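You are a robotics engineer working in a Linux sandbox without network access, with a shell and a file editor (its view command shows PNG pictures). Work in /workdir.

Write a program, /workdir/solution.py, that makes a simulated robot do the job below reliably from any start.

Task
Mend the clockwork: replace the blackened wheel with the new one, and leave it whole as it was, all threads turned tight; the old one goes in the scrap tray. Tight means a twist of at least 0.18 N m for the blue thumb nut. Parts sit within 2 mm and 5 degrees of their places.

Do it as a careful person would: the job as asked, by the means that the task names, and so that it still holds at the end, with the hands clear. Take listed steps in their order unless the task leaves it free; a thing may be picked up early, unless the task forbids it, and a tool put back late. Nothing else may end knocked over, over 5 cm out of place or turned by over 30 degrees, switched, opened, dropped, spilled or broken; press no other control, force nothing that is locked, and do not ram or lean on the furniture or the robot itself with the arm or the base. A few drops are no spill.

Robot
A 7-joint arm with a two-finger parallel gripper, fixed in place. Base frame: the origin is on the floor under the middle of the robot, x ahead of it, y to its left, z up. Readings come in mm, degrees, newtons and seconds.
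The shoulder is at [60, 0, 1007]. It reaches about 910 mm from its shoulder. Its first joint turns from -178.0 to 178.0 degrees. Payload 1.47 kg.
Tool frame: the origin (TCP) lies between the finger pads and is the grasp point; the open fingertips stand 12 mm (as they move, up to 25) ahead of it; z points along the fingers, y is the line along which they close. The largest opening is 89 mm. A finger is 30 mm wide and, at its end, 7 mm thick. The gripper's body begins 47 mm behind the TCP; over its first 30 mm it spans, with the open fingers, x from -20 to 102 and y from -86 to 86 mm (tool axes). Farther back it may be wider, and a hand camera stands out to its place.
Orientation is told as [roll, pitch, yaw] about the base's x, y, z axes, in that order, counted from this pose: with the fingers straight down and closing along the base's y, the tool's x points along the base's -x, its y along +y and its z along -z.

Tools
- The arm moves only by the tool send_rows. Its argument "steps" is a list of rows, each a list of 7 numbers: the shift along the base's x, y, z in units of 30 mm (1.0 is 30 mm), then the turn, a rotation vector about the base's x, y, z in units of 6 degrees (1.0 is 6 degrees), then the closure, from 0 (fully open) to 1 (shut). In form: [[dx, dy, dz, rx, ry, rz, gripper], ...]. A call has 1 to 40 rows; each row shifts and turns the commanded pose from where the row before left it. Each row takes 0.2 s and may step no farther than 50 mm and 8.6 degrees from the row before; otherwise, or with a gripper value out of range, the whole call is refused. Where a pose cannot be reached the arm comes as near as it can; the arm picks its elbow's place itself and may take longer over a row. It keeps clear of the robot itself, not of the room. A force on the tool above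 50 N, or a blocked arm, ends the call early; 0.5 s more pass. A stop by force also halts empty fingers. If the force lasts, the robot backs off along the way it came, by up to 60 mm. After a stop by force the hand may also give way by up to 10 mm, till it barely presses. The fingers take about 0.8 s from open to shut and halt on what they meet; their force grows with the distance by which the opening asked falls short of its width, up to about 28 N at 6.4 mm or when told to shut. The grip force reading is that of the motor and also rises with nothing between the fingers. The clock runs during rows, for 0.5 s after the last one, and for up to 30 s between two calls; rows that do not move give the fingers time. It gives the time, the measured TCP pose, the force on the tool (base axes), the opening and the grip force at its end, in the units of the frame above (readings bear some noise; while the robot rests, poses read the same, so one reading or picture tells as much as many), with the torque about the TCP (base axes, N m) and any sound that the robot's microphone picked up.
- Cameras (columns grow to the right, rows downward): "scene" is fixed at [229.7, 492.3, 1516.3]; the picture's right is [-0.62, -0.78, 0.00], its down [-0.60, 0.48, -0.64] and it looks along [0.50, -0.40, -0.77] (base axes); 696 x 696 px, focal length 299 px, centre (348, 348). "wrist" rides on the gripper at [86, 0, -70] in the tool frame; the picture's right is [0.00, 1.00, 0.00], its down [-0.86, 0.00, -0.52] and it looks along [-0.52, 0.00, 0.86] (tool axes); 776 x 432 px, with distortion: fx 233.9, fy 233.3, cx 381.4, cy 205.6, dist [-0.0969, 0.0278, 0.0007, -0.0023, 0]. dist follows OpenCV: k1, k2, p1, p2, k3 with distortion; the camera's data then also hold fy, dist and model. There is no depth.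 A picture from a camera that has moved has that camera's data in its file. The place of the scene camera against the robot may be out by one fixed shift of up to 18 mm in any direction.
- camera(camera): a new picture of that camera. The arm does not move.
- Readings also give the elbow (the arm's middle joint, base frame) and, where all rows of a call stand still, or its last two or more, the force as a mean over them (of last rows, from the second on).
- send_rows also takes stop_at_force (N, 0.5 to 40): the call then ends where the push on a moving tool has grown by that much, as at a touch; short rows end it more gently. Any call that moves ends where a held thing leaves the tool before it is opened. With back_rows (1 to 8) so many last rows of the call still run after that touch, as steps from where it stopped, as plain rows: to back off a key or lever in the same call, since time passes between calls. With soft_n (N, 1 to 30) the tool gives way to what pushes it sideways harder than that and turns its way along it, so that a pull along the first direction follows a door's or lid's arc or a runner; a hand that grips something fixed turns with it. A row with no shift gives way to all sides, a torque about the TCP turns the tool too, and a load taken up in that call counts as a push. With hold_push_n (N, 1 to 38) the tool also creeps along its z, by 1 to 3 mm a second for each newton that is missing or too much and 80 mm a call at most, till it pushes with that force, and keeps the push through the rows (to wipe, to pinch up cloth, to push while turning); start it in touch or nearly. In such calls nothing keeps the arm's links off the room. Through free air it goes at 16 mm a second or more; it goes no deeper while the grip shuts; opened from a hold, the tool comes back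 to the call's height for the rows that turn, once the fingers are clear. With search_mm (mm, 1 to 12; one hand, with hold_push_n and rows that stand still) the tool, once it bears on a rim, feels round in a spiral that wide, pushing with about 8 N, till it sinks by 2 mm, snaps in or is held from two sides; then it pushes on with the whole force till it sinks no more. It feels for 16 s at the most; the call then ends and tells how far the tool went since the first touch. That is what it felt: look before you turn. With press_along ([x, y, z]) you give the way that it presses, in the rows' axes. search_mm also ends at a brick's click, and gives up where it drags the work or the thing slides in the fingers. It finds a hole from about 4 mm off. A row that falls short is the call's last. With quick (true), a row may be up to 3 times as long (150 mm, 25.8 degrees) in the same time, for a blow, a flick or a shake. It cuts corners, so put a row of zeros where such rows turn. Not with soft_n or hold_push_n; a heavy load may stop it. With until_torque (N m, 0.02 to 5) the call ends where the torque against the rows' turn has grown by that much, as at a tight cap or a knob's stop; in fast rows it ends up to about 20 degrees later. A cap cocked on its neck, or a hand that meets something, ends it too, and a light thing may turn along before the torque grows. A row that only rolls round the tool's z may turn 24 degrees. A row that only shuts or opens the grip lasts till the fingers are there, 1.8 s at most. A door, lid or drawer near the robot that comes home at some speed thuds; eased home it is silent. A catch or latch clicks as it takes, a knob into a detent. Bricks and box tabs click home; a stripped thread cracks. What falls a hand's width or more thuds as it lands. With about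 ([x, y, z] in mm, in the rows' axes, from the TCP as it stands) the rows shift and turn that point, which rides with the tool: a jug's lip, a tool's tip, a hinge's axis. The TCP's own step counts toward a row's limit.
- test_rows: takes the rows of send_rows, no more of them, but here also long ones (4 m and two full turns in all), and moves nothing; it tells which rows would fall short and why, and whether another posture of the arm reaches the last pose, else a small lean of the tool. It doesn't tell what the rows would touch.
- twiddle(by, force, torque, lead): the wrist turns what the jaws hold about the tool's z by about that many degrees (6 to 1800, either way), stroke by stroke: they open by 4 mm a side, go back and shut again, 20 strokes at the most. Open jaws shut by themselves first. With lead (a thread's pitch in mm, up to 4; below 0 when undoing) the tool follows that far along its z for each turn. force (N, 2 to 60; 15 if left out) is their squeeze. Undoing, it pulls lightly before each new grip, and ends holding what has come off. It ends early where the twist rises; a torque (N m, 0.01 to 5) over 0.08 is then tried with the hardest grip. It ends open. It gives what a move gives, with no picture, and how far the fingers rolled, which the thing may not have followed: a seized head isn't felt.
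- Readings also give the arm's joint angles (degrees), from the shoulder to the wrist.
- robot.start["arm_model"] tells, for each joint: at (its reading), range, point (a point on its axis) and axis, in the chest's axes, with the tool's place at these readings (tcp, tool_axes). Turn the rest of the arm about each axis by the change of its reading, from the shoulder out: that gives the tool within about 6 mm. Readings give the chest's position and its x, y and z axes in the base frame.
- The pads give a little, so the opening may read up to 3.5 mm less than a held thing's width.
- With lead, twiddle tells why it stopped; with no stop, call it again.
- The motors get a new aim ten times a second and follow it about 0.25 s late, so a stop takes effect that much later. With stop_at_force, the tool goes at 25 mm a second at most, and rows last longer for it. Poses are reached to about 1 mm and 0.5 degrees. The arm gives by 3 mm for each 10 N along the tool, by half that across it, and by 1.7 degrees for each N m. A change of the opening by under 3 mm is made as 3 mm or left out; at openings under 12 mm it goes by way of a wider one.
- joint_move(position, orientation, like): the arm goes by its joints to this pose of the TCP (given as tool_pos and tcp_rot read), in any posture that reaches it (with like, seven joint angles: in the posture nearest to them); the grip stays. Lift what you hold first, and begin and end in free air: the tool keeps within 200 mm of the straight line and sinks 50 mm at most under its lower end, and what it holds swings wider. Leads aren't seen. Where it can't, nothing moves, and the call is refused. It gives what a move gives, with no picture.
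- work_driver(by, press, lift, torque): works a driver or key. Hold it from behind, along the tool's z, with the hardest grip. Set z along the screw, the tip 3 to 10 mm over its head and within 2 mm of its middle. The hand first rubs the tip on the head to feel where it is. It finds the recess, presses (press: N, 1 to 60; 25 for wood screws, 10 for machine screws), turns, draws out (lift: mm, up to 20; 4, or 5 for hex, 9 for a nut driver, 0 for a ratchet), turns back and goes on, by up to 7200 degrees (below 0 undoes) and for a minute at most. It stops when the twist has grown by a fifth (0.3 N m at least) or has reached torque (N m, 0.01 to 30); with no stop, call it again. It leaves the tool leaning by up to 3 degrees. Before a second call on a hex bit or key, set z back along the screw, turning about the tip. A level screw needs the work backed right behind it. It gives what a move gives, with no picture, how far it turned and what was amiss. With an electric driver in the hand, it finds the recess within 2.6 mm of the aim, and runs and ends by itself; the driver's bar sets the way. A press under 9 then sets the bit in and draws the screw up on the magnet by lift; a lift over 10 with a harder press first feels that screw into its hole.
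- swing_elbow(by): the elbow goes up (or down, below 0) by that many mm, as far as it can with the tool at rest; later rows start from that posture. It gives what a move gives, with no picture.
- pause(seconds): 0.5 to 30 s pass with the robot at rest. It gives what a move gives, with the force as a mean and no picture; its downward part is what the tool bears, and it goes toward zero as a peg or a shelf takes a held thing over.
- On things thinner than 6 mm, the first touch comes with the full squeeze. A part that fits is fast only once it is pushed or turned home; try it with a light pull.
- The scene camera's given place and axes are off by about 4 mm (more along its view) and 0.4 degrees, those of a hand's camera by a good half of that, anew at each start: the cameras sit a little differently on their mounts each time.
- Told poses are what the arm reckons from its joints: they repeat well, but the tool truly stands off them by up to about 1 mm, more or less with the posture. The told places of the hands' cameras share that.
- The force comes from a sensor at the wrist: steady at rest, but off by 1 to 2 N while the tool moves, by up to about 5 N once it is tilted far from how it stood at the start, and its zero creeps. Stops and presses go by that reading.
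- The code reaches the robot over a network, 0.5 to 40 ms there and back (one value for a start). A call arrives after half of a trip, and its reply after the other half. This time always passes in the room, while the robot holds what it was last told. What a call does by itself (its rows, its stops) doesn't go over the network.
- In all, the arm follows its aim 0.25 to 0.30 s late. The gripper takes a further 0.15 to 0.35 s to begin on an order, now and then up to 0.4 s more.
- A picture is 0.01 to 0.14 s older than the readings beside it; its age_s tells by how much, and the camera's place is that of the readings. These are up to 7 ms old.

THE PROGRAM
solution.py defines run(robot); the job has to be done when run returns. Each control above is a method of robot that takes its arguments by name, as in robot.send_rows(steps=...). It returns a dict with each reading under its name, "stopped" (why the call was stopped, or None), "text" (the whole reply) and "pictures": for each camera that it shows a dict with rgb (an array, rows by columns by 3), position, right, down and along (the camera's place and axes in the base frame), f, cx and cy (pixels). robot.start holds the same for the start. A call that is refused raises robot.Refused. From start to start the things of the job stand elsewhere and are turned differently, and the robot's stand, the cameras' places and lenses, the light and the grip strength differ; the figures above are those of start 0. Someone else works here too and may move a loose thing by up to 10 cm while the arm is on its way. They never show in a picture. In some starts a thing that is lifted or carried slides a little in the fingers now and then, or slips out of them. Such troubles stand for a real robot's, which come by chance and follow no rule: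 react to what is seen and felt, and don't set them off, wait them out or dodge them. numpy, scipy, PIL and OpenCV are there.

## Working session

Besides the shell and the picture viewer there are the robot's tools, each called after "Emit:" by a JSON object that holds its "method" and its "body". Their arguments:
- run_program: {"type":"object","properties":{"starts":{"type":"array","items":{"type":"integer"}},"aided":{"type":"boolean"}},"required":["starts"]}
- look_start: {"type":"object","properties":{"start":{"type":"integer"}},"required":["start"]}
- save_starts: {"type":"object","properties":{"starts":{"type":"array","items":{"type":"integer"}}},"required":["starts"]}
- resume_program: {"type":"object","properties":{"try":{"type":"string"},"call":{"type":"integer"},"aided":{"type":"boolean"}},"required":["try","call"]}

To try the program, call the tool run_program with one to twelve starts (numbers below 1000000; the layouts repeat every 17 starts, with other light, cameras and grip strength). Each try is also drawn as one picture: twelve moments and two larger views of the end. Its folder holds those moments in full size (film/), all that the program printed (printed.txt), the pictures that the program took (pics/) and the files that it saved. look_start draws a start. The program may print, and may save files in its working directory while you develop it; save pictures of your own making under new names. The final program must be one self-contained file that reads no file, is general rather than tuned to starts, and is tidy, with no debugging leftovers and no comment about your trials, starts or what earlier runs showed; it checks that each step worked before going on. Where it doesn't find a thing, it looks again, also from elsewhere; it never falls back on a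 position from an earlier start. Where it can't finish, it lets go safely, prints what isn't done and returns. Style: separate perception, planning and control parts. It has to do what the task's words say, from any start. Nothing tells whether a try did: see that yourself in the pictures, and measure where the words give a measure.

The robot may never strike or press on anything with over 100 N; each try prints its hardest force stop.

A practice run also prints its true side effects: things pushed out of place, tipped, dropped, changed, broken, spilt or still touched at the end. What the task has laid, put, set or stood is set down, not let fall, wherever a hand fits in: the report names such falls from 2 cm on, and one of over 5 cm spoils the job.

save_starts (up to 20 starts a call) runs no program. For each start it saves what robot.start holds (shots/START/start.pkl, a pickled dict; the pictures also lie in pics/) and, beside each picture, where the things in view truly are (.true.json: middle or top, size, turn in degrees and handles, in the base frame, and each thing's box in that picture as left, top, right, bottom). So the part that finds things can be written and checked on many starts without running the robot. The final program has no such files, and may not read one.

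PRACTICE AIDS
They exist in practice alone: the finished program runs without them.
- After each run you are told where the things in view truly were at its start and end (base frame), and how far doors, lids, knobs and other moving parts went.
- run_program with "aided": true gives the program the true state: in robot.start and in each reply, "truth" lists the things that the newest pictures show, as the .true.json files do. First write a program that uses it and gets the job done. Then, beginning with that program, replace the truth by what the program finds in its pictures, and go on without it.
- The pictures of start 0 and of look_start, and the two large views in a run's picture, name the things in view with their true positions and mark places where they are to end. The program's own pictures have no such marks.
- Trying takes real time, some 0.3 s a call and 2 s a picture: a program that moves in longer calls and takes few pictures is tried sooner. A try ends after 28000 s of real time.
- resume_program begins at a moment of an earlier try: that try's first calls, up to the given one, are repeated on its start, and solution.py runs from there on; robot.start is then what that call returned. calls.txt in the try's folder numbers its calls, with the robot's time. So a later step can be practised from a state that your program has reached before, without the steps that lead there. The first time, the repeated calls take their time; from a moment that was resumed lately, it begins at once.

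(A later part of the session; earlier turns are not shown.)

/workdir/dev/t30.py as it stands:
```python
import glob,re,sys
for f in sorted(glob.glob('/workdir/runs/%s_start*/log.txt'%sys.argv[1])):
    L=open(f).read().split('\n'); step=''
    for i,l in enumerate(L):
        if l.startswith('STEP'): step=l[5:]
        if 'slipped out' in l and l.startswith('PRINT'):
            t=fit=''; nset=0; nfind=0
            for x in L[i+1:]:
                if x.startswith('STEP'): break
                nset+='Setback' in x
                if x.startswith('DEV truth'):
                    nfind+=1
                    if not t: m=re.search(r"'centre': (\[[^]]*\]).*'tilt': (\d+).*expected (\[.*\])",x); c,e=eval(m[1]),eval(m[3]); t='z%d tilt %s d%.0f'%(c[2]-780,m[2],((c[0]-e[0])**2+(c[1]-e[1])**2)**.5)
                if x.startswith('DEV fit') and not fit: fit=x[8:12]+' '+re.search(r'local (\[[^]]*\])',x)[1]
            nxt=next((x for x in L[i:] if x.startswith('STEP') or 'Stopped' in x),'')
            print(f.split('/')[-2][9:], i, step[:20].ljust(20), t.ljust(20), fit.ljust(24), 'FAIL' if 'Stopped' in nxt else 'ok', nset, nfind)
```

```bash
cd /workdir; cat dev/src/f_plan.py dev/src/g_control.py
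```

```text
# ======================================================================================
# Planning
# ======================================================================================

SHOULDER = np.array([60.0, 0.0, 1007.0])
UPPER_ARM, FOREARM, WRIST_OFFSET, WRIST_BEHIND_TCP = 297.0, 351.0, 70.0, 247.0
REACH = 712.0
STROKE = 144.0
SAFE_HEIGHT = BENCH + CLOCK_TOP + 12
LOOK_HEIGHT = BENCH + 125
SWEEPS = ((8, 28, 48), (-4, 18, 38), (-52, -32, -12), (58, 78, 98))
LEANS = range(-56, 29, 4)


def tool_pose(position, yaw, lean=0.0):
    """The fingers point down; a lean above 0 lowers the camera's side of the hand."""
    return pose_of(position, turn(yaw * UP) @ turn((0, -lean, 0)) @ FINGERS_DOWN)


def bearing(position):
    return heading(position - SHOULDER)


def attitude(tool):
    """A tool pose's lean, and its yaw counted so that the last joint's dead zone is never crossed."""
    yaw, ahead = heading(tool[:, 1]) - 90, bearing(tool[:3, 3])
    lean = np.degrees(np.arctan2(tool[:3, 2] @ direction(yaw), -tool[2, 2]))
    return ahead - (ahead - yaw - 4) % 360 - 4, lean


def overreach(tool):
    """By how much a pose lies beyond the arm's easy reach."""
    return max(0.0, np.linalg.norm(apply(tool, [0, 0, -WRIST_BEHIND_TCP]) - SHOULDER) - REACH)


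def within_reach(tool):
    """The pose, drawn towards the robot as far as the reach asks."""
    while overreach(tool) > 0:
        tool = shifted(tool, -5 * direction(bearing(tool[:3, 3])))
    return tool


def wrist_strain(tool):
    """How near the fingers come to pointing along the forearm, past which the wrist would flip over."""
    wrist = apply(tool, [0, 0, -WRIST_BEHIND_TCP]) - SHOULDER
    span = np.linalg.norm(wrist) - WRIST_OFFSET
    bend = np.arccos(np.clip((span ** 2 + FOREARM ** 2 - UPPER_ARM ** 2) / (2 * span * FOREARM), -1, 1))
    dip = bend - np.arcsin(wrist[2] / np.linalg.norm(wrist))
    under_forearm = -np.sin(dip) * direction(heading(wrist)) - np.cos(dip) * UP
    return max(0.0, 0.25 - tool[:3, 2] @ under_forearm)


def awkwardness(tool):
    """A cost that keeps the camera on the robot's left and the wrist off its limits."""
    behind = bearing(tool[:3, 3]) - attitude(tool)[0]
    return (0.02 * abs(behind - 70) + 0.1 * max(0, behind - 165) + 1000 * (not 8 <= behind <= 340)
            + 3 * np.linalg.norm(tool[:2, 2]) + 300 * wrist_strain(tool))


def path(start, goal, step, turn_step=7.5):
    """Poses along a straight line, the hand turning evenly on the way."""
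    first, last = (np.array([*pose[:3, 3], *attitude(pose)]) for pose in (start, goal))
    span = last - first
    count = int(np.ceil(max(np.linalg.norm(span[:3]) / step, np.linalg.norm(span[3:]) / turn_step, 1)))
    return [tool_pose(state[:3], *state[3:]) for state in np.linspace(first, last, count + 1)[1:]]


def stroke_yaws(position):
    """The yaws between which the wrist turns a nut, clockwise end first."""
    return bearing(position) - 15 - STROKE, bearing(position) - 15


def views_round(centre, yaw):
    """Tool poses that show a spot from the front and from both sides."""
    back, side = direction(yaw), direction(yaw + 90)
    return [within_reach(tool_pose([*(centre + offset)[:2], LOOK_HEIGHT], yaw))
            for offset in (70 * back - 90 * side, -20 * back, 70 * back + 90 * side)]


def calibration_views(clock):
    """Tool poses over the clockwork that differ widely in yaw."""
    over = [*clock.pose[:2, 3], LOOK_HEIGHT]
    return [within_reach(tool_pose(over, bearing(over) - behind)) for behind in (150, 85, 20)]


def survey_views(bearings):
    """High tool poses, with the camera looking steeply down on the bench."""
    return [tool_pose([*(SHOULDER + 540 * direction(angle))[:2], BENCH + 290], angle - 180, -15) for angle in bearings]


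def surveyed_area(bearings):
    """The centre and the radius of what a survey shows well."""
    return SHOULDER + 560 * direction(np.mean(bearings)), 400


def grasp(part, pose, yaw, lean=0.0):
    """The tool pose that takes a part by its neck or, if it is overturned, by the middle of its rim.

    Where the fingers come aslant, a corner of the pads goes to the foot of the line that they hold.
    """
    if part.overturned:
        foot, axis, length = apply(pose, (part.solids[0].low + part.solids[0].high) / 2 * UP), UP, 11
        foot[2] = max(foot[2] - 12, part.underside(pose) + 1.5, BENCH + 1.5)
    else:
        foot, axis, length = apply(pose, part.neck * UP), pose[:3, 2], part.height - part.neck
    tool = tool_pose((0, 0, 0), yaw, lean)
    slant = axis @ tool[:3, 0]
    from_corner = min(PAD_HALF_WIDTH, 0.35 * length / max(abs(slant), 1e-6))
    on_tips = [-np.sign(slant) * (PAD_HALF_WIDTH - from_corner), 0, fingertips(part.width)]
    return shifted(tool, foot + from_corner * abs(slant) * axis - apply(tool, on_tips))


def poised(part, tool):
    """The pose from which a grasp is begun, with the fingertips a little over the part."""
    lowest = apply(tool, hand_points(round(part.opening)))[:, 2].min()
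    return shifted(tool, (part.corners(part.pose)[:, 2].max() + 10 - lowest) * UP)


def slant_of(held):
    """By how much a held part's axis leans from the fingers' line towards the camera."""
    return np.degrees(np.arctan2(held[0, 2], -held[2, 2]))


def righting_lean(held):
    """The lean that brings a held part as near to upright as the hand can."""
    return np.clip(-slant_of(held), LEANS[0], LEANS[-1])


def lowest_point(part, held, tool):
    """The height of what is lowest of the hand and the part in it."""
    return min(part.underside(tool @ held), apply(tool, hand_points(round(part.width)))[:, 2].min())


def placing(part, held, position, yaw):
    """The tool pose that stands a held part up on a position."""
    tool = tool_pose((0, 0, 0), yaw, righting_lean(held))
    return shifted(tool, position - [*apply(tool, held[:3, 3])[:2], lowest_point(part, held, tool)])


def is_square(held):
    """Whether a part is held well enough to be fitted: in line with the fingers, and by its middle."""
    return tilt_of(held) > 177 and abs(held[0, 3]) < 10


def upright_hold(part):
    """The pose in the tool frame of a part that was taken squarely."""
    return inverse(grasp(part, np.eye(4), 0))


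class Planner:
    """Chooses grasps, places and ways that keep the hand clear of all that the scene holds.

    `spots` are the places kept for parts, and `tried` the tool poses that have not worked so far.
    """

    def __init__(self, scene):
        self.scene, self.spots, self.tried = scene, {}, []
        self.bench = self.tall = None

    def take_map(self, bench):
        self.bench, self.tall = bench, bench.grown(bench.fixed >= bench.TALL, 8) * bench.TALL

    def heights(self, *but):
        drawn = self.bench.draw([(thing, thing.pose) for thing in self.scene.things(*but)])
        return cv2.dilate(np.maximum(drawn, self.bench.fixed), self.bench.disc(4))

    def cost(self, tool, opening):
        return 5 * self.bench.clash(self.tall, tool, opening) + 20 * overreach(tool) + awkwardness(tool)

    def cost_at_bench(self, tool, opening, heights):
        """The cost of a pose down among the things; one that is like a failed one costs more."""
        repeats = sum(np.linalg.norm((tool - other)[:2, 3]) < 30 and np.trace(tool[:3, :3].T @ other[:3, :3]) > 2.85
                      for other in self.tried)
        return self.cost(tool, opening) + 2 * self.bench.clash(heights, tool, opening) + 15 * repeats

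    def yaws(self, part, pose):
        """The yaws at which the fingers close squarely on a part."""
        if part is self.scene.bridge:
            return heading(pose[:, 0]) + np.array([0, 180])
        if 4 < tilt_of(pose) < 168:
            return heading(pose[:, 2]) + np.array([0, 180])
        return heading(pose[:, 0]) + np.arange(0, 360, 15)

    def grasps(self, part):
        """Tool poses that take a loose part, the best first: clear of things, and good for standing it up.

        In a tight place the hand may keep to one side, and take the bridge anywhere along its length.
        The bridge is best taken so that it goes back the same way round.
        """
        is_bridge, heights, seat = part is self.scene.bridge, self.heights(part), self.scene.seat_of(part)
        as_fitted = inverse(grasp(part, seat, self.yaw_at_seat(part))) @ seat
        close = Grid(part.middle(), 260, 1.0)
        exact = cv2.dilate(close.draw([(thing, thing.pose) for thing in self.scene.things(part)]), close.disc(2))

        def cost(tool):
            held = inverse(tool) @ part.pose
            slant, (along, aside, _) = slant_of(held), np.abs(part.middle(held))
            unfit = 0 if part.overturned else 0.3 * abs(slant) + 0.1 * along + 25 * (not is_square(held))
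            swapped = is_bridge and held[:, 0] @ as_fitted[:, 0] < 0
            return (unfit + abs(slant + righting_lean(held)) + 20 * swapped + 2 * aside
                    + 30 * close.clash(exact, tool, part.opening) + self.cost_at_bench(tool, part.opening, heights))

        places = [nudged(part.pose, [x, 0, 0, 0, 0, 0]) for x in (range(-80, 81, 16) if is_bridge else [0])]
        tools = sorted((grasp(part, *way) for way in product(places, self.yaws(part, part.pose), LEANS)), key=cost)
        return sorted((nudged(tool, [0, y, 0, 0, 0, 0]) for tool in tools[:60] for y in (-3, 0, 3)), key=cost)

    def regrasp(self, part, tool, before):
        """A grasp that was planned for an earlier pose of a part, moved along with the part."""
        swing = heading(part.pose[:, 0]) - heading(before[:, 0]) if part is self.scene.bridge else 0.0
        return pose_of(part.middle(), turn(swing * UP)) @ shifted(tool, -part.middle(before))

    def yaw_at_seat(self, part):
        """The yaw for working at a part's seat: along the row of pins, or as near to that as may be."""
        seat = self.scene.seat_of(part)
        if part in self.scene.nuts:
            return stroke_yaws(seat[:3, 3])[1]
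        along = heading(seat[:, 0])
        return min(self.yaws(part, seat), key=lambda yaw: self.cost(grasp(part, seat, yaw), part.opening)
                   + 0.05 * abs(wrapped(yaw - along, 180)))

    def look_round(self, centre, wanted=70):
        """Three tool poses that show a spot from different sides, if may be with the wanted turn of the wrist."""
        options = {behind: views_round(centre, bearing(centre) - behind) for behind in range(30, 170, 20)}
        return options[min(options, key=lambda behind: 0.1 * abs(behind - wanted)
                           + sum(self.cost(tool, FULLY_OPEN) for tool in options[behind]))]

    def routes(self, start, goal, opening):
        """Ways to a goal, the best first: straight, or turning before, after, upright or nearer the robot."""
        turned_first = tool_pose(start[:3, 3], *attitude(goal))
        turned_last = tool_pose(goal[:3, 3], *attitude(start))
        upright = [within_reach(tool_pose(pose[:3, 3], attitude(pose)[0])) for pose in (start, goal)]
        inward = [shifted(pose, -120 * direction(bearing(pose[:3, 3]))) for pose in upright]

        def cost(stops):
            poses = [pose for a, b in zip([start] + stops, stops) for pose in path(a, b, 25, 15)]
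            worst = max(5 * self.bench.clash(self.tall, pose, opening) + 300 * wrist_strain(pose) for pose in poses)
            return worst + len(stops) + 1000 * any(awkwardness(pose) > 500 for pose in stops[:-1])

        return sorted(([*stops, goal] for stops in ([], [turned_first], [turned_last], upright, inward)), key=cost)

    def set_downs(self, part, held, spot, heights):
        """The costs and the tool poses for setting a held part down on a spot, the best first.

        An overturned part may need a second turn, so there has to be room for taking it again.
        """
        def cost(tool):
            yaw, lean = attitude(tool)
            again = [(yaw + 180, lean), (yaw, LEANS[0] + LEANS[-1] - lean)] if part.overturned else []
            retakes = [self.cost_at_bench(grasp(part, tool @ held, *way), part.opening, heights) for way in again]
            return self.cost_at_bench(tool, part.opening, heights) + min(retakes, default=0)

        tools = [placing(part, held, spot[:3, 3], yaw) for yaw in self.yaws(part, spot)]
        return sorted(((cost(tool), tool) for tool in tools), key=lambda item: item[0])

    def reserve(self, part, held):
        """Picks, keeps and gives a bare spot for a part: roomy, well in from the edge, near the clockwork."""
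        bench, heights = self.bench, self.heights(part)
        heights = np.maximum(heights, bench.draw([item for item in self.spots.items() if item[0] is not part]))
        free = (heights == 0) & (bench.inland > 10)
        room = cv2.distanceTransform(free.astype(np.uint8), cv2.DIST_L2, 5) * bench.cell
        places = bench.points[::2, ::2][room[::2, ::2] > 24]
        radius = np.linalg.norm((places - SHOULDER)[:, :2], axis=1)
        places = places[(radius > 330) & (radius < 690)]
        options = []
        for yaw in range(0, 180, 10) if part is self.scene.bridge else [0]:
            length, need = (76, 22) if part is self.scene.bridge else (0, max(part.radius + 9, 27))
            spine = places[:, None] + np.linspace(-length, length, 9)[:, None] * direction(yaw)
            spare, inland = bench.read(room, spine).min(1) - need, bench.read(bench.inland, spine).min(1)
            cost = (np.linalg.norm(places - self.scene.clock.pose[:3, 3], axis=1) / 12 + 8 * np.maximum(-spare, 0)
                    + np.maximum(12 - spare, 0) + np.maximum(130 - inland, 0) ** 2 / 50)
            options += [(cost[index], flat_pose(*places[index], yaw)) for index in np.argsort(cost)[:300:4]]
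        options = sorted(options, key=lambda item: item[0])[:80]
        holds = [held] if part.overturned else [held, upright_hold(part)]
        _, spot = min(options, key=lambda item: item[0] + 3 * np.mean(
            [self.set_downs(part, hold, item[1], heights)[0][0] for hold in holds]))
        self.spots[part] = spot
        return spot

    def block(self, spot, radius):
        """Marks a spot that turned out not to be bare."""
        near = np.linalg.norm(self.bench.points - spot[:3, 3], axis=2) < radius
        self.bench.fixed[near] = np.maximum(self.bench.fixed[near], self.bench.CLUTTER)

    def hindrance(self, clock_pose, margin):
        """How badly reach and tall things hinder the turning of the nuts, with the clockwork at a pose."""
        total = 0.0
        for nut in self.scene.nuts:
            seat = clock_pose @ pose_of(nut.seat)
            tools = [grasp(nut, seat, yaw) for yaw in np.linspace(*stroke_yaws(seat[:3, 3]), 9)]
            total += max(self.bench.clash(self.tall, tool, nut.opening + 2 * margin) for tool in tools)
            total += overreach(shifted(tools[0], 25 * UP + margin * direction(bearing(seat[:3, 3]))))
        return total

    def working_place(self):
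        """Where the clockwork should stand for the work: where it is, or the least slide away."""
        clock, bench = self.scene.clock, self.bench
        if self.hindrance(clock.pose, 0) == 0:
            return clock.pose
        mounted = [part for part in self.scene.parts if part.mounted]
        blocked = bench.grown(self.heights(clock, *mounted) > 0, 4) | (bench.inland < 0)
        plate = clock.solids[0]
        footprint = np.array(list(product(*map(np.linspace, plate.low, plate.high, (20, 15, 1)))))
        standing = bench.read(blocked, apply(clock.pose, footprint)).sum()

        def slid(move, share=1.0):
            return shifted(nudged(clock.pose, [0, 0, 0, 0, 0, share * move[2]]), [share * move[0], share * move[1], 0])

        def effort(move):
            bumps = max(bench.read(blocked, apply(slid(move, share), footprint)).sum() for share in (0.3, 0.6, 1))
            return np.hypot(*move[:2]) + 1.5 * abs(move[2]) + 25 * max(bumps - standing, 0)

        moves = sorted((effort(move), move) for move in product(range(-96, 97, 8), range(-96, 97, 8), (-12, 0, 12)))
        best = (np.inf, None)
        for cost, move in moves:
            if cost >= best[0]:
                break
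            best = min(best, (cost + 10 * self.hindrance(slid(move), 10), move))
        return slid(best[1])


# ======================================================================================
# Control
# ======================================================================================

class Setback(Exception):
    """A step did not work; it may be tried again."""


class Unfinished(Exception):
    """The job cannot be carried further."""


class Arm:
    """The robot's controls in terms of poses; it notices when a held part is gone."""

    def __init__(self, robot):
        self.robot, self.mount = robot, np.zeros(6)
        self.closure, self.load, self.held = 0.0, None, None
        self.note(robot.start)

    def note(self, reading):
        self.opening, self.twist, stopped = reading["opening"], reading["ft_torque"][2], reading.get("stopped")
        rotation = Rotation.from_euler("xyz", reading["tcp_rot"], degrees=True).as_matrix()
        self.pose = pose_of(reading["tool_pos"], rotation @ FINGERS_DOWN)
        if self.load:
            self.load.pose = self.pose @ self.held
            if self.opening < self.load.width - 5 or "left the tool" in (stopped or ""):
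                part, self.load = self.load, None
                raise Setback(f"the {part.name} slipped out of the fingers")
        return stopped

    def call(self, control, **arguments):
        """Runs a control and gives the reason if it was stopped."""
        try:
            return self.note(control(**arguments))
        except self.robot.Refused as refusal:
            raise Setback(f"a move was refused: {refusal}") from refusal

    def row(self, shift=(0, 0, 0), rotation=(0, 0, 0)):
        return [float(value) for value in (*np.divide(shift, 30), *np.divide(rotation, 6), self.closure)]

    def rows(self, poses, share=1.0):
        turns = (Rotation.from_matrix(b[:3, :3] @ a[:3, :3].T).as_rotvec(degrees=True)
                 for a, b in zip([self.pose] + poses, poses))
        shifts = np.diff([pose[:3, 3] for pose in [self.pose] + poses], axis=0)
        return [self.row(share * shift, share * rotation) for shift, rotation in zip(shifts, turns)]

    def send(self, rows, **options):
        for first in range(0, len(rows), 40):
            stopped = self.call(self.robot.send_rows, steps=rows[first:first + 40], **options)
            if stopped:
                return stopped
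        return None

    def move(self, goal):
        stopped = self.send(self.rows(path(self.pose, goal, 12 if self.load else 40)))
        if np.linalg.norm(self.pose[:3, 3] - goal[:3, 3]) > 8:
            raise Setback(f"a move fell short ({stopped or 'out of reach'})")

    def feel(self, goal, force, step=1.5):
        """Moves gently until the push has grown by a force; tells whether it did."""
        return bool(self.send(self.rows(path(self.pose, goal, step, step)), stop_at_force=force))

    def feel_for_hole(self):
        self.send([self.row()] * 10, hold_push_n=8, search_mm=3, press_along=[0, 0, -1])

    def settle(self, goal, tolerance=0.4):
        """Takes out what a move has left of the way to a goal; tells whether the hand is near it."""
        for _ in range(5):
            miss = inverse(goal) @ self.pose
            askew = np.degrees(Rotation.from_matrix(miss[:3, :3]).magnitude())
            if max(np.hypot(*miss[:2, 3]), abs(miss[2, 3]) / 2, askew) < tolerance:
                break
            self.send(self.rows(path(self.pose, goal, 10), 0.8))
        return np.linalg.norm((self.pose - goal)[:3, 3]) < 3.5

    def roll(self, angle, rise=0.0, step=24.0, **options):
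        """Turns the hand about the upright; tells whether that was stopped."""
        count = max(1, int(np.ceil(abs(angle) / step)))
        return bool(self.send([self.row(rise / count * UP, angle / count * UP)] * count, **options))

    def jump(self, goal):
        """Goes through free air by the joints, into a posture with the elbow up."""
        ahead, (yaw, _) = bearing(goal[:3, 3]), attitude(goal)
        angles = Rotation.from_matrix(goal[:3, :3] @ FINGERS_DOWN).as_euler("xyz", degrees=True)
        self.call(self.robot.joint_move, position=goal[:3, 3].tolist(), orientation=angles.tolist(),
                  like=[float(ahead), 20, 0, 80, 0, 80, float(ahead - yaw - 180)])

    def can_reach(self, goals):
        poses = [pose for a, b in zip([self.pose] + goals, goals) for pose in path(a, b, 60, 20)]
        return "would fall short" not in self.robot.test_rows(steps=self.rows(poses)[:40])

    def open(self, width):
        self.closure, self.load = 1 - width / FULLY_OPEN, None
        if abs(self.opening - width) > 2:
            self.send([self.row()])

    def shut(self, part):
        """Shuts the fingers, and checks that they hold something as wide as the part."""
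        self.closure = 1.0
        self.send([self.row()])
        if not -4 < self.opening - part.width < 2.5:
            self.open(max(part.opening, self.opening + 4))
            raise Setback(f"the fingers missed the {part.name}")

    def hold(self, part, pose):
        """From now on the part, at this pose, rides with the tool."""
        self.load, self.held, part.pose = part, inverse(self.pose) @ pose, pose

    def wait(self, seconds):
        self.call(self.robot.pause, seconds=seconds)

    def look(self):
        picture = self.robot.camera(camera="wrist")["pictures"]["wrist"]
        return View(picture, self.pose, self.opening, self.mount)


class Pilot:
    """Takes the hand from place to place: up, across above the clockwork's height, and gently down."""

    def __init__(self, arm, planner):
        self.arm, self.planner = arm, planner

    def aloft(self, pose, *other_poses):
        """A pose raised so that the hand and its load clear the clockwork, in any of these attitudes."""
        points = hand_points(round(self.arm.opening))
        if self.arm.load:
            points = np.concatenate([points, self.arm.load.corners(self.arm.held)])
        level = SAFE_HEIGHT - min((points @ other[2, :3]).min() for other in (pose, *other_poses))
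        return within_reach(shifted(pose, max(level - pose[2, 3], 0) * UP))

    def rise(self, *next_poses):
        if self.arm.closure == 1 and not self.arm.load:
            self.arm.open(self.arm.opening + 14)
        goal = self.aloft(self.arm.pose, *next_poses)
        if goal[2, 3] > self.arm.pose[2, 3] + 3 and self.arm.feel(goal, 12, 5):
            raise Setback("the hand is caught on something")

    def travel(self, goal):
        self.rise(goal)
        routes = self.planner.routes(self.arm.pose, self.aloft(goal, self.arm.pose), self.arm.opening)
        for stop in next(filter(self.arm.can_reach, routes), routes[0]):
            self.arm.move(stop)

    def approach(self, goal):
        self.travel(goal)
        if self.arm.feel(goal, 6, 5):
            raise Setback("something is in the hand's way")

    def first_in_reach(self, tools):
        """The first of some tool poses that the arm can come down to; it counts as tried from then on."""
        for tool in tools[:40]:
            start = self.aloft(self.arm.pose, tool)
            route = self.planner.routes(start, self.aloft(tool, self.arm.pose), self.arm.opening)[0]
            if self.arm.can_reach([start, *route, tool]):
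                self.planner.tried.append(tool)
                return tool
        raise Setback("the place is out of the arm's reach")

    def open(self, width):
        """Changes the opening of the empty hand, clear of everything."""
        self.rise()
        self.arm.open(width)

    def grip(self, part, tool):
        """Comes straight down round a part and shuts the fingers, which centre it between them."""
        arm = self.arm
        arm.settle(shifted(tool, (arm.pose[2, 3] - tool[2, 3]) * UP), 0.9)
        if (arm.feel(tool, 4, 4) and arm.pose[2, 3] > tool[2, 3] + 2) or not arm.settle(tool):
            raise Setback(f"the fingers did not get down to the {part.name}")
        arm.shut(part)
        self.planner.tried.clear()
        held = shifted(inverse(tool) @ part.pose, (inverse(arm.pose) @ tool)[:3, 3])
        arm.hold(part, arm.pose @ shifted(held, part.middle(held) * [0, -1, 0]))
```

```bash
cd /workdir; cat dev/src/h_job.py
```

```text
# ======================================================================================
# The job
# ======================================================================================

FAINT, LIKELY, SURE = 0.2, 0.27, 0.38
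TIGHT, FIRM, SNUG = 0.18, 0.28, 0.08


class Lookout:
    """Takes the camera to where it can answer a question, and keeps the scene up to date."""

    def __init__(self, scene, planner, pilot):
        self.scene, self.planner, self.pilot, self.arm = scene, planner, pilot, pilot.arm

    def views_from(self, tools):
        if not self.arm.load:
            self.pilot.open(FULLY_OPEN)
        views = []
        for tool in tools:
            self.pilot.travel(tool)
            views.append(self.arm.look())
        return views

    def survey(self):
        """Finds the clockwork, calibrates the camera on it, maps the bench and finds the rest."""
        scene, arm, views = self.scene, self.arm, []
        for bearings in SWEEPS:
            tools = survey_views(bearings)
            arm.jump(tools[0])
            for tool in tools:
                arm.move(tool)
                views.append(arm.look())
            area = surveyed_area(bearings)
            score, pose = best_of(search(clockwork(True), views[-3:], *area, count=3))
            if score > SURE:
                break
        else:
            raise Unfinished("the clockwork cannot be found")
        scene.put_clock(pose)
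        self.planner.take_map(BenchMap(views, scene))
        close = self.views_from(calibration_views(scene.clock))
        score, pose = calibrate(pose, close)
        if score < SURE:
            arm.mount[:] = 0
            raise Setback("the clockwork is not where it was seen from afar")
        scene.put_clock(pose)
        for thing in (scene.tray, scene.new):
            score, pose = self.candidates(thing, views[-3:], *area, (0,))[0]
            thing.pose = pose if score > LIKELY else None
        self.find(scene.new)
        if scene.tray.pose is None:
            self.find(scene.tray)
        self.planner.take_map(BenchMap(views, scene))

    def candidates(self, thing, views, centre, radius, levels):
        """Where a thing may lie, the likeliest first, leaving out the places of others of its kind."""
        if not isinstance(thing, Part):
            return search(thing, views, centre, radius) or [(0.0, None)]
        kin = [other.middle() for other in self.scene.things(thing, self.scene.tray) if other.period == thing.period]
        found = [(score, pose) for score, pose in search(thing, views, centre, radius, levels)
                 if all(np.linalg.norm((thing.middle(pose) - at)[:2]) > 0.75 * thing.radius for at in kin)]
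        return found or [(0.0, None)]

    def find(self, thing):
        """Looks for a thing where it was last seen, and then over the whole bench."""
        if thing.pose is not None and self.look_near(thing, thing.middle(), LIKELY):
            return
        for bearings in SWEEPS:
            views = self.views_from(survey_views(bearings))
            tried = []
            for score, pose in self.candidates(thing, views, *surveyed_area(bearings), (0,)):
                if score > 0.1 and len(tried) < 3 and all(np.linalg.norm(thing.middle(pose) - at) > 80 for at in tried):
                    tried.append(thing.middle(pose))
                    if self.look_near(thing, tried[-1], SURE):
                        return
        raise Unfinished(f"the {thing.name} cannot be found")

    def look_near(self, thing, centre, least_score):
        """Looks round a place, and again from other sides while in doubt; tells whether the thing is there."""
        scene = self.scene
        for wanted in (70, 130, 30):
            views, levels, on_pin = self.views_from(self.planner.look_round(centre, wanted)), (0, 9), (0, None)
            if isinstance(thing, Part) and np.linalg.norm((centre - scene.clock.middle())[:2]) < 200:
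                levels += (PLATE_TOP, PLATE_TOP + 12)
                if self.follow_clock(views) and scene.seat_is_free_for(thing):
                    on_pin = on_its_pin(scene, thing, views)
            score, pose = self.candidates(thing, views, centre, 130, levels)[0]
            mounted = on_pin[0] > max(FAINT, score - 0.1)
            if mounted:
                score, pose = on_pin
            elif score < LIKELY:
                return False
            offset, centre = np.linalg.norm((thing.middle(pose) - centre)[:2]), thing.middle(pose)
            if offset < 35 and (mounted or score > SURE):
                break
        if not mounted and score < (SURE if offset > 5 else least_score):
            return False
        if thing is scene.bridge and pose[:, 0] @ thing.pose[:, 0] < 0:
            pose = nudged(pose, [0, 0, 0, 0, 0, 180])
        if thing is scene.clock:
            scene.put_clock(pose)
        else:
            thing.pose, thing.mounted, thing.doubtful = pose if mounted else levelled(pose), mounted, False
            thing.overturned = len(thing.rests) > 1 and tilt_of(pose) > 70
        return True

    def follow_clock(self, views):
        """Updates the clockwork's pose from close views; tells whether they show it."""
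        score, pose = track_clock(self.scene, views)
        if score > 0.45:
            self.scene.put_clock(pose)
        return score > 0.45

    def check_clock(self):
        """Gives a view that shows the clockwork where it is thought to be."""
        view = self.arm.look()
        if not self.follow_clock([view]):
            self.find(self.scene.clock)
            raise Setback("the clockwork has moved")
        return view

    def check(self, thing):
        """Looks from where the hand is, to see that a thing is where it is thought to be."""
        if thing.mounted:
            view = self.check_clock()
            score, pose = on_its_pin(self.scene, thing, [view])
        else:
            view = self.arm.look()
            score, pose = confirm(self.scene, thing, view)
        thing.doubtful = score < (FAINT if thing.mounted or tilt_of(thing.pose) > 4 else LIKELY)
        if not thing.doubtful:
            thing.pose = pose
        return not thing.doubtful

    def make_sure_of(self, thing):
        if not self.check(thing):
            self.find(thing)

    def visit(self, thing):
        self.pilot.travel(self.planner.look_round(thing.middle())[1])
        self.make_sure_of(thing)

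    def check_load(self, view):
        """Sees how the held part sits between the fingers."""
        score, pose = in_hand(self.arm.load, view)
        if score > 0.2:
            self.arm.hold(self.arm.load, pose)


class Job:
    """The steps of the repair. Each one starts from whatever state it finds, so it can be tried again."""

    def __init__(self, robot):
        self.scene, self.arm = Scene(), Arm(robot)
        self.planner = Planner(self.scene)
        self.pilot = Pilot(self.arm, self.planner)
        self.lookout = Lookout(self.scene, self.planner, self.pilot)
        self.home = None

    def steps(self):
        """What is to be done, as (words, action, the part that it handles)."""
        scene = self.scene
        yield "find the things", self.lookout.survey, None
        yield "make room for the work", self.make_room, None
        for part in (*scene.nuts, scene.bridge, scene.silver, scene.copper):
            yield f"take off the {part.name}", self.park, part
        yield "put the blackened wheel in the scrap tray", self.scrap, scene.old
        for part in (scene.new, scene.copper, scene.silver, scene.bridge, *scene.nuts):
            yield f"fit the {part.name}", self.install, part
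        yield "leave the clockwork in its place", self.put_back, None
        yield "see that the blackened wheel lies in the scrap tray", self.scrap, scene.old

    def persist(self, action, part, tries=8):
        for _ in range(tries):
            try:
                if part and part.doubtful:
                    self.arm.wait(1)
                    self.lookout.find(part)
                return action(part) if part else action()
            except Setback as setback:
                print(f"Setback: {setback}.")
                if part and self.arm.load is not part:
                    part.doubtful = True
        raise Unfinished("too many setbacks")

    def make_room(self):
        """Slides the clockwork to where both nuts can be turned, and keeps spots for the large parts."""
        goal = self.planner.working_place()
        if goal is not self.scene.clock.pose:
            self.home = self.scene.clock.pose if self.home is None else self.home
            self.slide_clock(goal)
        for part in (self.scene.bridge, self.scene.copper, self.scene.silver):
            self.planner.reserve(part, upright_hold(part))

    def put_back(self):
        if self.home is not None:
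            self.slide_clock(self.home)

    def slide_clock(self, goal):
        """Slides the whole clockwork over the bench by its bridge."""
        arm, scene = self.arm, self.scene
        self.grip_on_pin(scene.bridge)
        arm.load, grip = None, inverse(scene.clock.pose) @ arm.pose
        tool = goal @ grip
        tool[2, 3] = arm.pose[2, 3]
        if not arm.feel(tool, 30, 4):
            arm.settle(tool, 1.0)
        arm.open(scene.bridge.opening + 16)
        scene.put_clock(arm.pose @ inverse(grip))
        self.pilot.rise()
        self.lookout.check_clock()
        if np.linalg.norm(scene.clock.pose[:2, 3] - goal[:2, 3]) > 4:
            raise Setback("the clockwork did not slide all the way")

    def grip_on_pin(self, part):
        self.pilot.open(part.opening)
        tool, before = grasp(part, part.pose, self.planner.yaw_at_seat(part)), part.pose
        self.pilot.approach(poised(part, tool))
        self.lookout.check_clock()
        self.pilot.grip(part, self.planner.regrasp(part, tool, before))

    def fetch(self, part):
        """Gets a part into the hand, off the clockwork or from where it lies."""
        if self.arm.load is part:
            return
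        if not part.mounted:
            self.pick_up(part)
            return
        self.grip_on_pin(part)
        if part in self.scene.nuts:
            self.unscrew(part)
        clear = part.entry - part.seat[2] - self.scene.rise_of(part) + 6
        if self.arm.feel(shifted(self.arm.pose, clear * UP), 12, 4):
            self.arm.open(part.opening)
            raise Setback(f"the {part.name} does not come off")
        part.mounted = False

    def fetch_squarely(self, part):
        """Gets a part into the hand the right way up, standing it up on the bench as often as that takes."""
        for _ in range(6):
            self.fetch(part)
            if is_square(self.arm.held):
                return
            self.park(part)
        raise Setback(f"the {part.name} will not stand up")

    def pick_up(self, part):
        self.pilot.open(part.opening)
        tool, before = self.pilot.first_in_reach(self.planner.grasps(part)), part.pose
        self.pilot.approach(poised(part, tool))
        if not self.lookout.check(part):
            raise Setback(f"the {part.name} is not where it was")
        self.pilot.grip(part, self.planner.regrasp(part, tool, before))

    def set_down(self, part, spot):
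        """Stands the held part up on a spot, by touch, and lets go."""
        arm, options = self.arm, self.planner.set_downs(part, self.arm.held, spot, self.planner.heights(part))
        yaw, _ = attitude(self.pilot.first_in_reach([tool for _, tool in options]))

        def over_spot(rise):
            return placing(part, arm.held, spot[:3, 3] + rise * UP, yaw)

        self.pilot.approach(over_spot(30))
        self.lookout.check_load(arm.look())
        touched = arm.feel(over_spot(10), 3, 4) or arm.feel(over_spot(-10), 2.5)
        if not (touched and self.is_down_to(spot[2, 3] + (14 if part.overturned else 5))):
            self.planner.block(spot, 25)
            raise Setback(f"the spot for the {part.name} is not clear")
        self.planner.tried.clear()
        arm.open(part.opening + 4)
        arm.feel(poised(part, arm.pose), 8, 5)
        if part.overturned:
            self.lookout.find(part)
        else:
            part.pose = flat_pose(*part.pose[:2, 3], spot[2, 3], heading(part.pose[:, 0]))
            self.lookout.make_sure_of(part)

    def is_down_to(self, height):
        """Whether the held part has come down to a height, if only by sliding in the fingers."""
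        arm = self.arm
        if lowest_point(arm.load, arm.held, arm.pose) > height:
            self.lookout.check_load(arm.look())
        return lowest_point(arm.load, arm.held, arm.pose) <= height

    def park(self, part):
        self.fetch(part)
        self.set_down(part, self.planner.reserve(part, self.arm.held))
        del self.planner.spots[part]

    def scrap(self, wheel):
        """Sets a wheel down in the scrap tray, unless it is seen to lie there."""
        tray = self.scene.tray
        if self.arm.load is not wheel and self.scene.is_in_tray(wheel):
            self.lookout.visit(tray)
            self.lookout.make_sure_of(wheel)
            if self.scene.is_in_tray(wheel):
                return
        self.fetch_squarely(wheel)
        self.lookout.visit(tray)
        self.set_down(wheel, shifted(tray.pose, TRAY_FLOOR * UP))
        self.lookout.make_sure_of(tray)
        if not self.scene.is_in_tray(wheel):
            raise Setback(f"the {wheel.name} is not in the scrap tray")

    def install(self, part):
        """Puts a part in its place, turns it tight if it is a nut, and sees that it sits right down."""
        arm, scene = self.arm, self.scene
        rest = THREAD_LENGTH if part in scene.nuts else 0.0
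        if not scene.is_seated(part, rest):
            self.fetch_squarely(part)
            self.insert(part, rest)
        elif part in scene.nuts:
            self.grip_on_pin(part)
        else:
            return
        fast = part not in scene.nuts or self.screw_down(part)
        arm.open(part.opening)
        arm.feel(poised(part, arm.pose), 8, 5)
        self.lookout.make_sure_of(part)
        if not (fast and scene.is_seated(part)):
            if part.mounted:
                self.park(part)
            raise Setback(f"the {part.name} did not go right home")

    def insert(self, part, rest):
        """Lowers the held part over its pin or stud until it is `rest` above its seat."""
        arm, scene, entry = self.arm, self.scene, part.entry - part.seat[2]
        yaw = self.planner.yaw_at_seat(part)

        def over_seat(rise):
            seat = scene.seat_of(part)
            along = wrapped(heading(seat[:, 0]) - yaw, 180) if part is scene.bridge else 0.0
            return placing(part, arm.held, seat[:3, 3] + rise * UP, yaw + along)

        self.pilot.approach(over_seat(entry + 12))
        self.lookout.check_load(self.lookout.check_clock())
        arm.feel(over_seat(entry + 4), 4, 3)
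        home = scene.seat_of(part)[2, 3] + rest + min(3, (entry - rest) / 2)
        if not (arm.settle(over_seat(entry + 4), 0.35) and self.work_down(over_seat(rest - 3), home)):
            self.park(part)
            raise Setback(f"the {part.name} does not go on")
        part.mounted = True

    def work_down(self, goal, home):
        """Lowers the held part, feeling for its hole if it stops short; tells whether it got down to a height."""
        arm, part = self.arm, self.arm.load
        arm.feel(goal, 3)
        for _ in range(2):
            if self.is_down_to(home):
                return True
            arm.feel_for_hole()
            if part.pose[2, 3] > home:
                arm.feel(shifted(arm.pose, (home - 6 - part.pose[2, 3]) * UP), 5)
        return self.is_down_to(home)

    def comes_free(self, nut):
        """Pulls lightly on a nut in the fingers, and tells whether it came off its stud."""
        arm, low = self.arm, self.arm.pose[2, 3]
        arm.hold(nut, nut.pose)
        arm.feel(shifted(arm.pose, 9 * UP), 5, 3)
        nut.mounted = arm.pose[2, 3] < low + 7
        return not nut.mounted

    def regrip(self, nut, rise, yaw):
        """Lets go of a nut on its stud, winds the wrist to a yaw and takes the nut again."""
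        arm = self.arm
        nut.pose = shifted(self.scene.seat_of(nut), rise * UP)
        arm.open(nut.opening)
        arm.roll(yaw - attitude(arm.pose)[0])
        arm.settle(grasp(nut, nut.pose, yaw), 0.9)
        idle_twist = arm.twist
        arm.shut(nut)
        return idle_twist

    def unscrew(self, nut):
        """Undoes a nut stroke by stroke; near the end of its thread, light pulls tell when it is free."""
        arm, lead = self.arm, PITCH * STROKE / 360
        start, _ = stroke_yaws(nut.pose[:3, 3])
        for rise in np.arange(self.scene.rise_of(nut), 2 * THREAD_LENGTH + 2, lead):
            if rise > THREAD_LENGTH - 0.6 and self.comes_free(nut):
                return
            self.regrip(nut, min(rise, THREAD_LENGTH + 2), start)
            arm.roll(STROKE, lead)
        arm.open(nut.opening)
        raise Setback(f"the {nut.name} does not come off its thread")

    def start_thread(self, nut):
        """Turns a nut under a light push, and makes sure that its thread has taken before it is let go."""
        self.arm.roll(-STROKE, hold_push_n=4)
        self.arm.send([self.arm.row(UP)])
        if self.comes_free(nut):
            raise Setback(f"the {nut.name} has not taken its thread")

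    def screw_down(self, nut):
        """Runs a nut down stroke by stroke; tells whether it got tight."""
        arm, lead = self.arm, PITCH * STROKE / 360
        _, start = stroke_yaws(nut.pose[:3, 3])
        height = min(self.scene.rise_of(nut), THREAD_LENGTH)
        if height > THREAD_LENGTH - 2:
            self.start_thread(nut)
        for stroke in range(1, 22):
            rise = max(height - stroke * lead, 0)
            self.regrip(nut, rise, start)
            if arm.roll(-STROKE, -lead, until_torque=SNUG) and self.tighten(nut, rise, start):
                return True
        return False

    def tighten(self, nut, rise, yaw):
        """Turns a nut in small steps until the twist is well over what counts as tight."""
        idle_twist, twists = self.regrip(nut, rise, yaw - 30), []
        while len(twists) < 30 and sum(twist >= FIRM for twist in twists) < 2:
            self.arm.roll(-3, step=1.5)
            twists.append(self.arm.twist - idle_twist)
            if len(twists) >= 8 and max(twists[-8:]) < SNUG:
                return False
        print(f"The {nut.name} took a twist of {max(twists):.2f} N m.")
        return sorted(twists)[-2] > TIGHT + 0.04

    def put_away(self):
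        if self.arm.load and not self.arm.load.mounted:
            self.park(self.arm.load)

    def let_go(self):
        """Opens the fingers, after lowering what they hold until it rests on something."""
        arm = self.arm
        if arm.load:
            arm.feel(shifted(arm.pose, (BENCH - 10 - arm.load.pose[2, 3]) * UP), 3, 3)
        arm.open(min(arm.opening + 12, FULLY_OPEN))

    def stand_clear(self):
        if self.planner.bench:
            self.pilot.travel(survey_views([bearing(self.arm.pose[:3, 3])])[0])

    def withdraw(self):
        """Sets down whatever is still held, and takes the hand up and away."""
        for action in (self.put_away, self.let_go, self.stand_clear):
            try:
                self.persist(action, None, tries=3)
            except Exception as trouble:
                print(f"While withdrawing: {trouble}.")


def run(robot):
    job = Job(robot)
    steps = list(job.steps())
    try:
        while steps:
            job.persist(*steps[0][1:])
            steps.pop(0)
        print("The clockwork is mended, and the blackened wheel lies in the scrap tray.")
    except Exception as reason:
        print(f"Stopped: {reason}. Not done: {'; '.join(words for words, _, _ in steps)}.")
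    job.withdraw()
```

```bash
cd /workdir; cat dev/x_drop.py dev/rec.py dev/f.sh; python dev/t30.py 019
```

```text
# ---- DEV: let parts fall on purpose; DEV_TRUTH: find them by the true state and store 9 views ----
import os as _os
DEV_TRUTH, DEV_P, DEV_CLOCK = True, 0.6, 0.55
_KEY = lambda t: {'first': 'thumb nut', 'second': 'thumb nut', 'new': 'new wheel', 'scrap': 'scrap tray'}.get(t.name.split()[0], t.name.split()[0])
_D = dict(done=set(), job=None, rng=None)
_job_init = Job.__init__
def _ji(self, robot):
    _job_init(self, robot); _D['job'] = self
    _D['rng'] = np.random.default_rng(int(robot.start['pictures']['wrist']['rgb'].astype(np.int64).sum()) % 100000)
Job.__init__ = _ji
_persist0 = Job.persist
def _p0(self, action, part, **k):
    _D['key'] = (action.__name__, getattr(part, 'name', '')); return _persist0(self, action, part, **k)
Job.persist = _p0
_move = Arm.move
def _dev_move(self, goal):
    job, rng = _D['job'], _D['rng']
    poses = path(self.pose, goal, 12)
    if self.load and _D['key'] not in _D['done'] and np.linalg.norm((goal - self.pose)[:2, 3]) > 60:
        _D['done'].add(_D['key'])
        if rng.random() < DEV_P:
            local = np.array([apply(inverse(job.scene.clock.pose), p[:3, 3]) for p in poses])
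            over = np.flatnonzero((np.abs(local[:, 0]) < 95) & (np.abs(local[:, 1] - 30) < 73))
            k = int(rng.choice(over)) if len(over) and rng.random() < DEV_CLOCK else int(rng.integers(len(poses)))
            k = max(k - 2, 0); part = self.load; rows = self.rows(poses)[:min(k + 4, 40)]
            for r in rows[k:]: r[6] = 1 - (part.width + 14) / FULLY_OPEN
            self.load, self.closure = None, rows[-1][6]
            self.send(rows); part.pose = self.pose @ self.held
            raise Setback(f"the {part.name} slipped out of the fingers (DEV)")
    return _move(self, goal)
Arm.move = _dev_move
_find = Lookout.find
def _dev_find(self, thing):
    scene = self.scene
    if not DEV_TRUTH or not isinstance(thing, Part) or not _D['done']: return _find(self, thing)
    def truth():
        c = [t for t in (_TRUTH[0] if _TRUTH else []) if _KEY(thing) in t['name'] and 'centre' in t]
        c = [t for t in c if all(np.linalg.norm(o.middle() - t['centre']) > 8 for o in scene.nuts if o is not thing) or thing not in scene.nuts]
        return c[0] if c else None
    centre, t = thing.middle(), None
    first = []
    for tool in self.planner.look_round(centre, 70): first += self.views_from([tool]); t = truth() or t
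    if t is None:
        self.arm.robot.camera(camera='scene'); t = truth()
    if t is None: return _find(self, thing)
    log('DEV truth', thing.name, t, 'expected', centre.round(0).tolist())
    if t['centre'][2] < 700: raise Unfinished('DEV on the floor')
    c = np.array(t['centre'], float); views = self.views_from(self.planner.look_round(c, 130)) + self.views_from(self.planner.look_round(c, 30))
    views += first
    log('DEV state', _pk.dumps([(x.name, x.pose, x.mounted, getattr(x, 'overturned', 0)) for x in scene.things()], 0).hex())
    if np.linalg.norm(c - scene.clock.middle()) < 200: self.follow_clock(views)
    if np.linalg.norm((c - scene.seat_of(thing)[:3, 3])[:2]) < 4.5 and t['tilt'] < 6:
        thing.pose, thing.mounted = on_its_pin(scene, thing, views)[1], True
    else:
        tries = []
        for a in range(0, 360, 15):
            p = pose_of((0, 0, 0), turn(t['tilt'] * direction(a)) @ turn(t['yaw'] * UP))
            if thing is scene.bridge: p = pose_of((0, 0, 0), turn(wrapped(t['yaw'] - heading(p[:, 0])) * UP) @ p[:3, :3])
            p = shifted(p, c - thing.middle(p)); tries.append((match(thing.solids, p, views, blur=2.0), p))
        score, pose = best_of(refine(thing, p, views, [1, 1, 1, 3, 3]) for _, p in sorted(tries, key=lambda x: -x[0])[:4])
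        if thing is scene.bridge and pose[:, 0] @ thing.pose[:, 0] < 0: pose = nudged(pose, [0, 0, 0, 0, 0, 180])
        log('DEV fit %.2f' % score, _fmt(pose), (thing.middle(pose) - c).round(1), 'local', apply(inverse(scene.clock.pose), c).round(0), _pk.dumps(pose, 0).hex())
        thing.pose, thing.mounted = levelled(pose), False
    thing.doubtful, thing.overturned = False, len(thing.rests) > 1 and tilt_of(thing.pose) > 70
Lookout.find = _dev_find


# ---- DEV recorder (not part of the final program) ----
import pickle as _pk, time as _tm
_LOG = open('log.txt', 'w', buffering=1)
def log(*a): print(*a, file=_LOG)
class _Rec:
    def __init__(s, robot): s.r = robot; s.start = robot.start; s.Refused = robot.Refused; s.n = 0; s.k = 0; s.last = robot.start
    def __getattr__(s, name):
        def f(**kw):
            import sys
            st = []; fr = sys._getframe(1)
            while fr and len(st) < 3 and fr.f_code.co_name != '_run_code':
                if fr.f_code.co_name not in ('send', 'call', 'f', 'run', 'persist', '<module>', '_run_code', '<listcomp>', '<genexpr>', 'wrap'): st.append(fr.f_code.co_name)
                fr = fr.f_back
            who = '<'.join(st)
            s.k += 1
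            r = getattr(s.r, name)(**kw)
            if name == 'camera':
                _TRUTH[:] = [r['truth']] if 'truth' in r else []
                d = dict(r); d['tag'] = who; d['pose'] = s.last['tool_pos'], s.last['tcp_rot'], s.last['opening']; d['mount'] = _MOUNT[0].copy() if _MOUNT else None
                _pk.dump(d, open('v%03d.pkl' % s.n, 'wb')); log('#%d' % s.k, 'SNAP', s.n, who); s.n += 1
            elif 'tool_pos' in r and name != 'test_rows':
                s.last = r
                log('#%d' % s.k, who, 't', r['time'], r['tool_pos'], r['tcp_rot'], 'F', r.get('mean force', r['force']), 'T', r['ft_torque'], 'op', r['opening'], r['finger_force'], 'j7', r['joint angles'][6], (r['stopped'] or '').replace('stopped in ', '').split(';')[0][:70], r.get('sound', ''))
                if 'search_mm' in kw: log('    went', r.get('the tool went since the first touch'))
            else: log('#%d' % s.k, name, who, r.get('text', '')[:200])
            return r
        return f
_MOUNT = []; _TRUTH = []
_init = Arm.__init__
def _ini(self, robot): _init(self, robot); _MOUNT[:] = [self.mount]
Arm.__init__ = _ini
def _fmt(x):
    if isinstance(x, np.ndarray) and x.shape == (4, 4): return '%s y%.1f t%.1f' % (x[:3, 3].round(1), heading(x[:, 0]), tilt_of(x))
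    if isinstance(x, (list, tuple)): return '(' + ', '.join(_fmt(y) for y in x[:6]) + ')'
    if isinstance(x, float): return '%.2f' % x
    return str(getattr(x, 'name', x))
def _trace(name):
    fn = globals()[name]
    def wrap(*a, **k):
        t0 = _tm.process_time(); r = fn(*a, **k)
        extra = ' HELD ' + _fmt(inverse(a[1].tool) @ r[1]) + ' slant %.1f' % slant_of(inverse(a[1].tool) @ r[1]) if name == 'in_hand' else ''
        T = [x for x in a if isinstance(x, Thing)]
        if T and name != 'search' and _TRUTH:
            key = {'first': 'thumb nut', 'second': 'thumb nut', 'new': 'new wheel', 'scrap': 'scrap tray'}.get(T[0].name.split()[0], T[0].name.split()[0])
            c = [t for t in _TRUTH[0] if key in t['name'] and 'centre' in t]
            if c:
                t = min(c, key=lambda t: np.linalg.norm(T[0].middle(r[1]) - t['centre'])); extra += ' ERR %s tilt %s' % ((T[0].middle(r[1]) - t['centre']).round(1), t['tilt'])
        log('   ', name, [x.name for x in a if isinstance(x, Thing)], _fmt(r), extra, '%.1fs' % (_tm.process_time() - t0)); return r
    globals()[name] = wrap
for _n in ('search', 'calibrate', 'track_clock', 'on_its_pin', 'in_hand', 'confirm'):
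    if _n in globals(): _trace(_n)
_persist = Job.persist
def _pers(self, action, part, **k):
    log('STEP', action.__name__, getattr(part, 'name', ''))
    try: return _persist(self, action, part, **k)
    except Exception as e:
        if not isinstance(e, Unfinished):
            import traceback; traceback.print_exc(file=_LOG); _print('CRASH', repr(e))
        raise
Job.persist = _pers
_print = print
def print(*a, **k):
    _print(*a, **k)
    if 'file' not in k: _print('PRINT', *a, file=_LOG)
_run = run
def run(robot):
    try: _run(_Rec(robot))
    except Exception as e:
        import traceback; traceback.print_exc(file=_LOG); _print('CRASH', repr(e))
f () 
{ 
    sed -n "$2" runs/$1/log.txt | grep -vE "settle<|track_clock|open<" | sed -E 's/ T \[[^]]*\]//; s/ j7 [-0-9.]+//; s/ [0-9.]+s$//; s/the force on the tool changed by as much as was asked/FORCE/; s/(SNAP [0-9]+).*/\1/; s/<[a-z_]+ t / t /; s/ t [0-9.]+ / /; s/^(.*search \[[^]]*\] \(\([^)]*\), \([^)]*\)).*/\1/' | cut -c1-${3:-170}
}
200 140 park first thumb nut z6 tilt 180 d58      0.70 [-158.   52.    6.] ok 0 1
200 298 park second thumb nu                                               ok 0 0
200 364 park bridge                                                        ok 0 0
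200 446 park silver wheel                                                  ok 0 0
200 525 park copper wheel                                                  ok 0 0
200 623 install new wheel                                                  ok 0 0
200 705 install copper wheel                                               ok 0 0
200 1133 install second thumb z47 tilt 68 d32      0.63 [39. 27. 48.]       ok 2 1
201 237 park bridge          z32 tilt 97 d29      0.51 [-59. -51.  32.]    FAIL 7 7
202 116 park first thumb nut z6 tilt 0 d38        0.89 [-119.   32.    6.] ok 0 1
202 261 park second thumb nu z38 tilt 145 d26     0.26 [61. 34. 38.]       FAIL 7 7
203 138 park first thumb nut z6 tilt 0 d23        0.88 [-119.  151.    6.] ok 0 1
203 312 park second thumb nu z45 tilt 25 d33      0.62 [46. 29. 46.]       FAIL 7 7
204 236 park second thumb nu z12 tilt 90 d9       0.63 [-301.   43.   13.] ok 0 1
204 350 park bridge          z51 tilt 10 d31      0.65 [-13.  37.  52.]    ok 0 1
204 426 park silver wheel    z15 tilt 53 d77      0.43 [-131.   17.   15.] ok 0 1
204 501 park copper wheel    z68 tilt 0 d37       0.49 [-9. -0. 69.]       ok 0 1
204 684 install copper wheel z-765 tilt 137 d821                           FAIL 0 1
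205 155 park first thumb nut z6 tilt 0 d21        0.67 [-119.  110.    6.] ok 0 1
205 319 park bridge          z45 tilt 118 d26     0.45 [-1. 31. 46.]       FAIL 7 7
206 228 park second thumb nu z6 tilt 0 d33        0.87 [-104.  140.    6.] ok 0 1
206 305 park bridge          z4 tilt 0 d68        0.60 [ 11. 142.   4.]    ok 0 1
206 386 park silver wheel    z46 tilt 121 d37     0.43 [39. 34. 46.]       ok 0 2
206 525 scrap blackened whee z41 tilt 0 d44                                ok 0 1
206 607 install new wheel    z-719 tilt 0 d703                             FAIL 0 1
207 255 park bridge          z43 tilt 13 d21      0.73 [-3. 26. 43.]       ok 0 1
207 327 park silver wheel    z47 tilt 105 d30     0.42 [28. 34. 47.]       ok 1 2
207 452 park copper wheel    z41 tilt 0 d30       0.59 [66. 31. 41.]       ok 0 1
207 560 install new wheel    z41 tilt 0 d47       0.61 [-74.  84.  41.]    ok 0 1
207 674 install silver wheel z15 tilt 52 d58      0.46 [-74. 109.  15.]    ok 0 2
207 847 install bridge       z4 tilt 0 d81        0.70 [ 12. 127.   4.]    ok 0 1
207 961 install first thumb  z32 tilt 0 d44       0.79 [62. 91. 32.]       ok 0 1
208 217 park second thumb nu z6 tilt 180 d162     0.66 [ 45. 188.   5.]    ok 0 2
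208 358 park silver wheel    z15 tilt 0 d13       0.73 [-100.  153.   15.] ok 0 1
208 435 park copper wheel    z41 tilt 0 d39       0.64 [70. 50. 41.]       ok 0 1
208 539 install new wheel    z67 tilt 24 d23      0.51 [-47.  17.  67.]    ok 0 1
208 629 install copper wheel z15 tilt 136 d95     0.51 [133.   7.  15.]    ok 3 4
208 957 install bridge       z4 tilt 0 d97        0.66 [ 24. 163.   4.]    ok 0 1
208 1179 install second thumb z6 tilt 0 d74        0.85 [-35. 132.   6.]    ok 0 1
209 241 park second thumb nu z71 tilt 0 d32       0.72 [46. -2. 71.]       ok 0 1
209 319 park bridge          z4 tilt 180 d37      0.60 [-166.   -2.    4.] ok 0 2
209 490 scrap blackened whee z40 tilt 131 d38     0.63 [-48. -24.  40.]    ok 0 2
209 657 install copper wheel z15 tilt 0 d42       0.61 [-146.  -12.   15.] ok 0 1
209 744 install silver wheel z43 tilt 65 d47      0.35 [-69.  28.  43.]    FAIL 7 7
210 118 park first thumb nut z12 tilt 90 d100     0.54 [-173.   40.   12.] FAIL 7 7
211 236 park bridge          z79 tilt 0 d33       0.69 [-15.  -1.  79.]    ok 0 1
211 317 park silver wheel    z16 tilt 146 d25     0.66 [-138.   -2.   16.] FAIL 7 7
```

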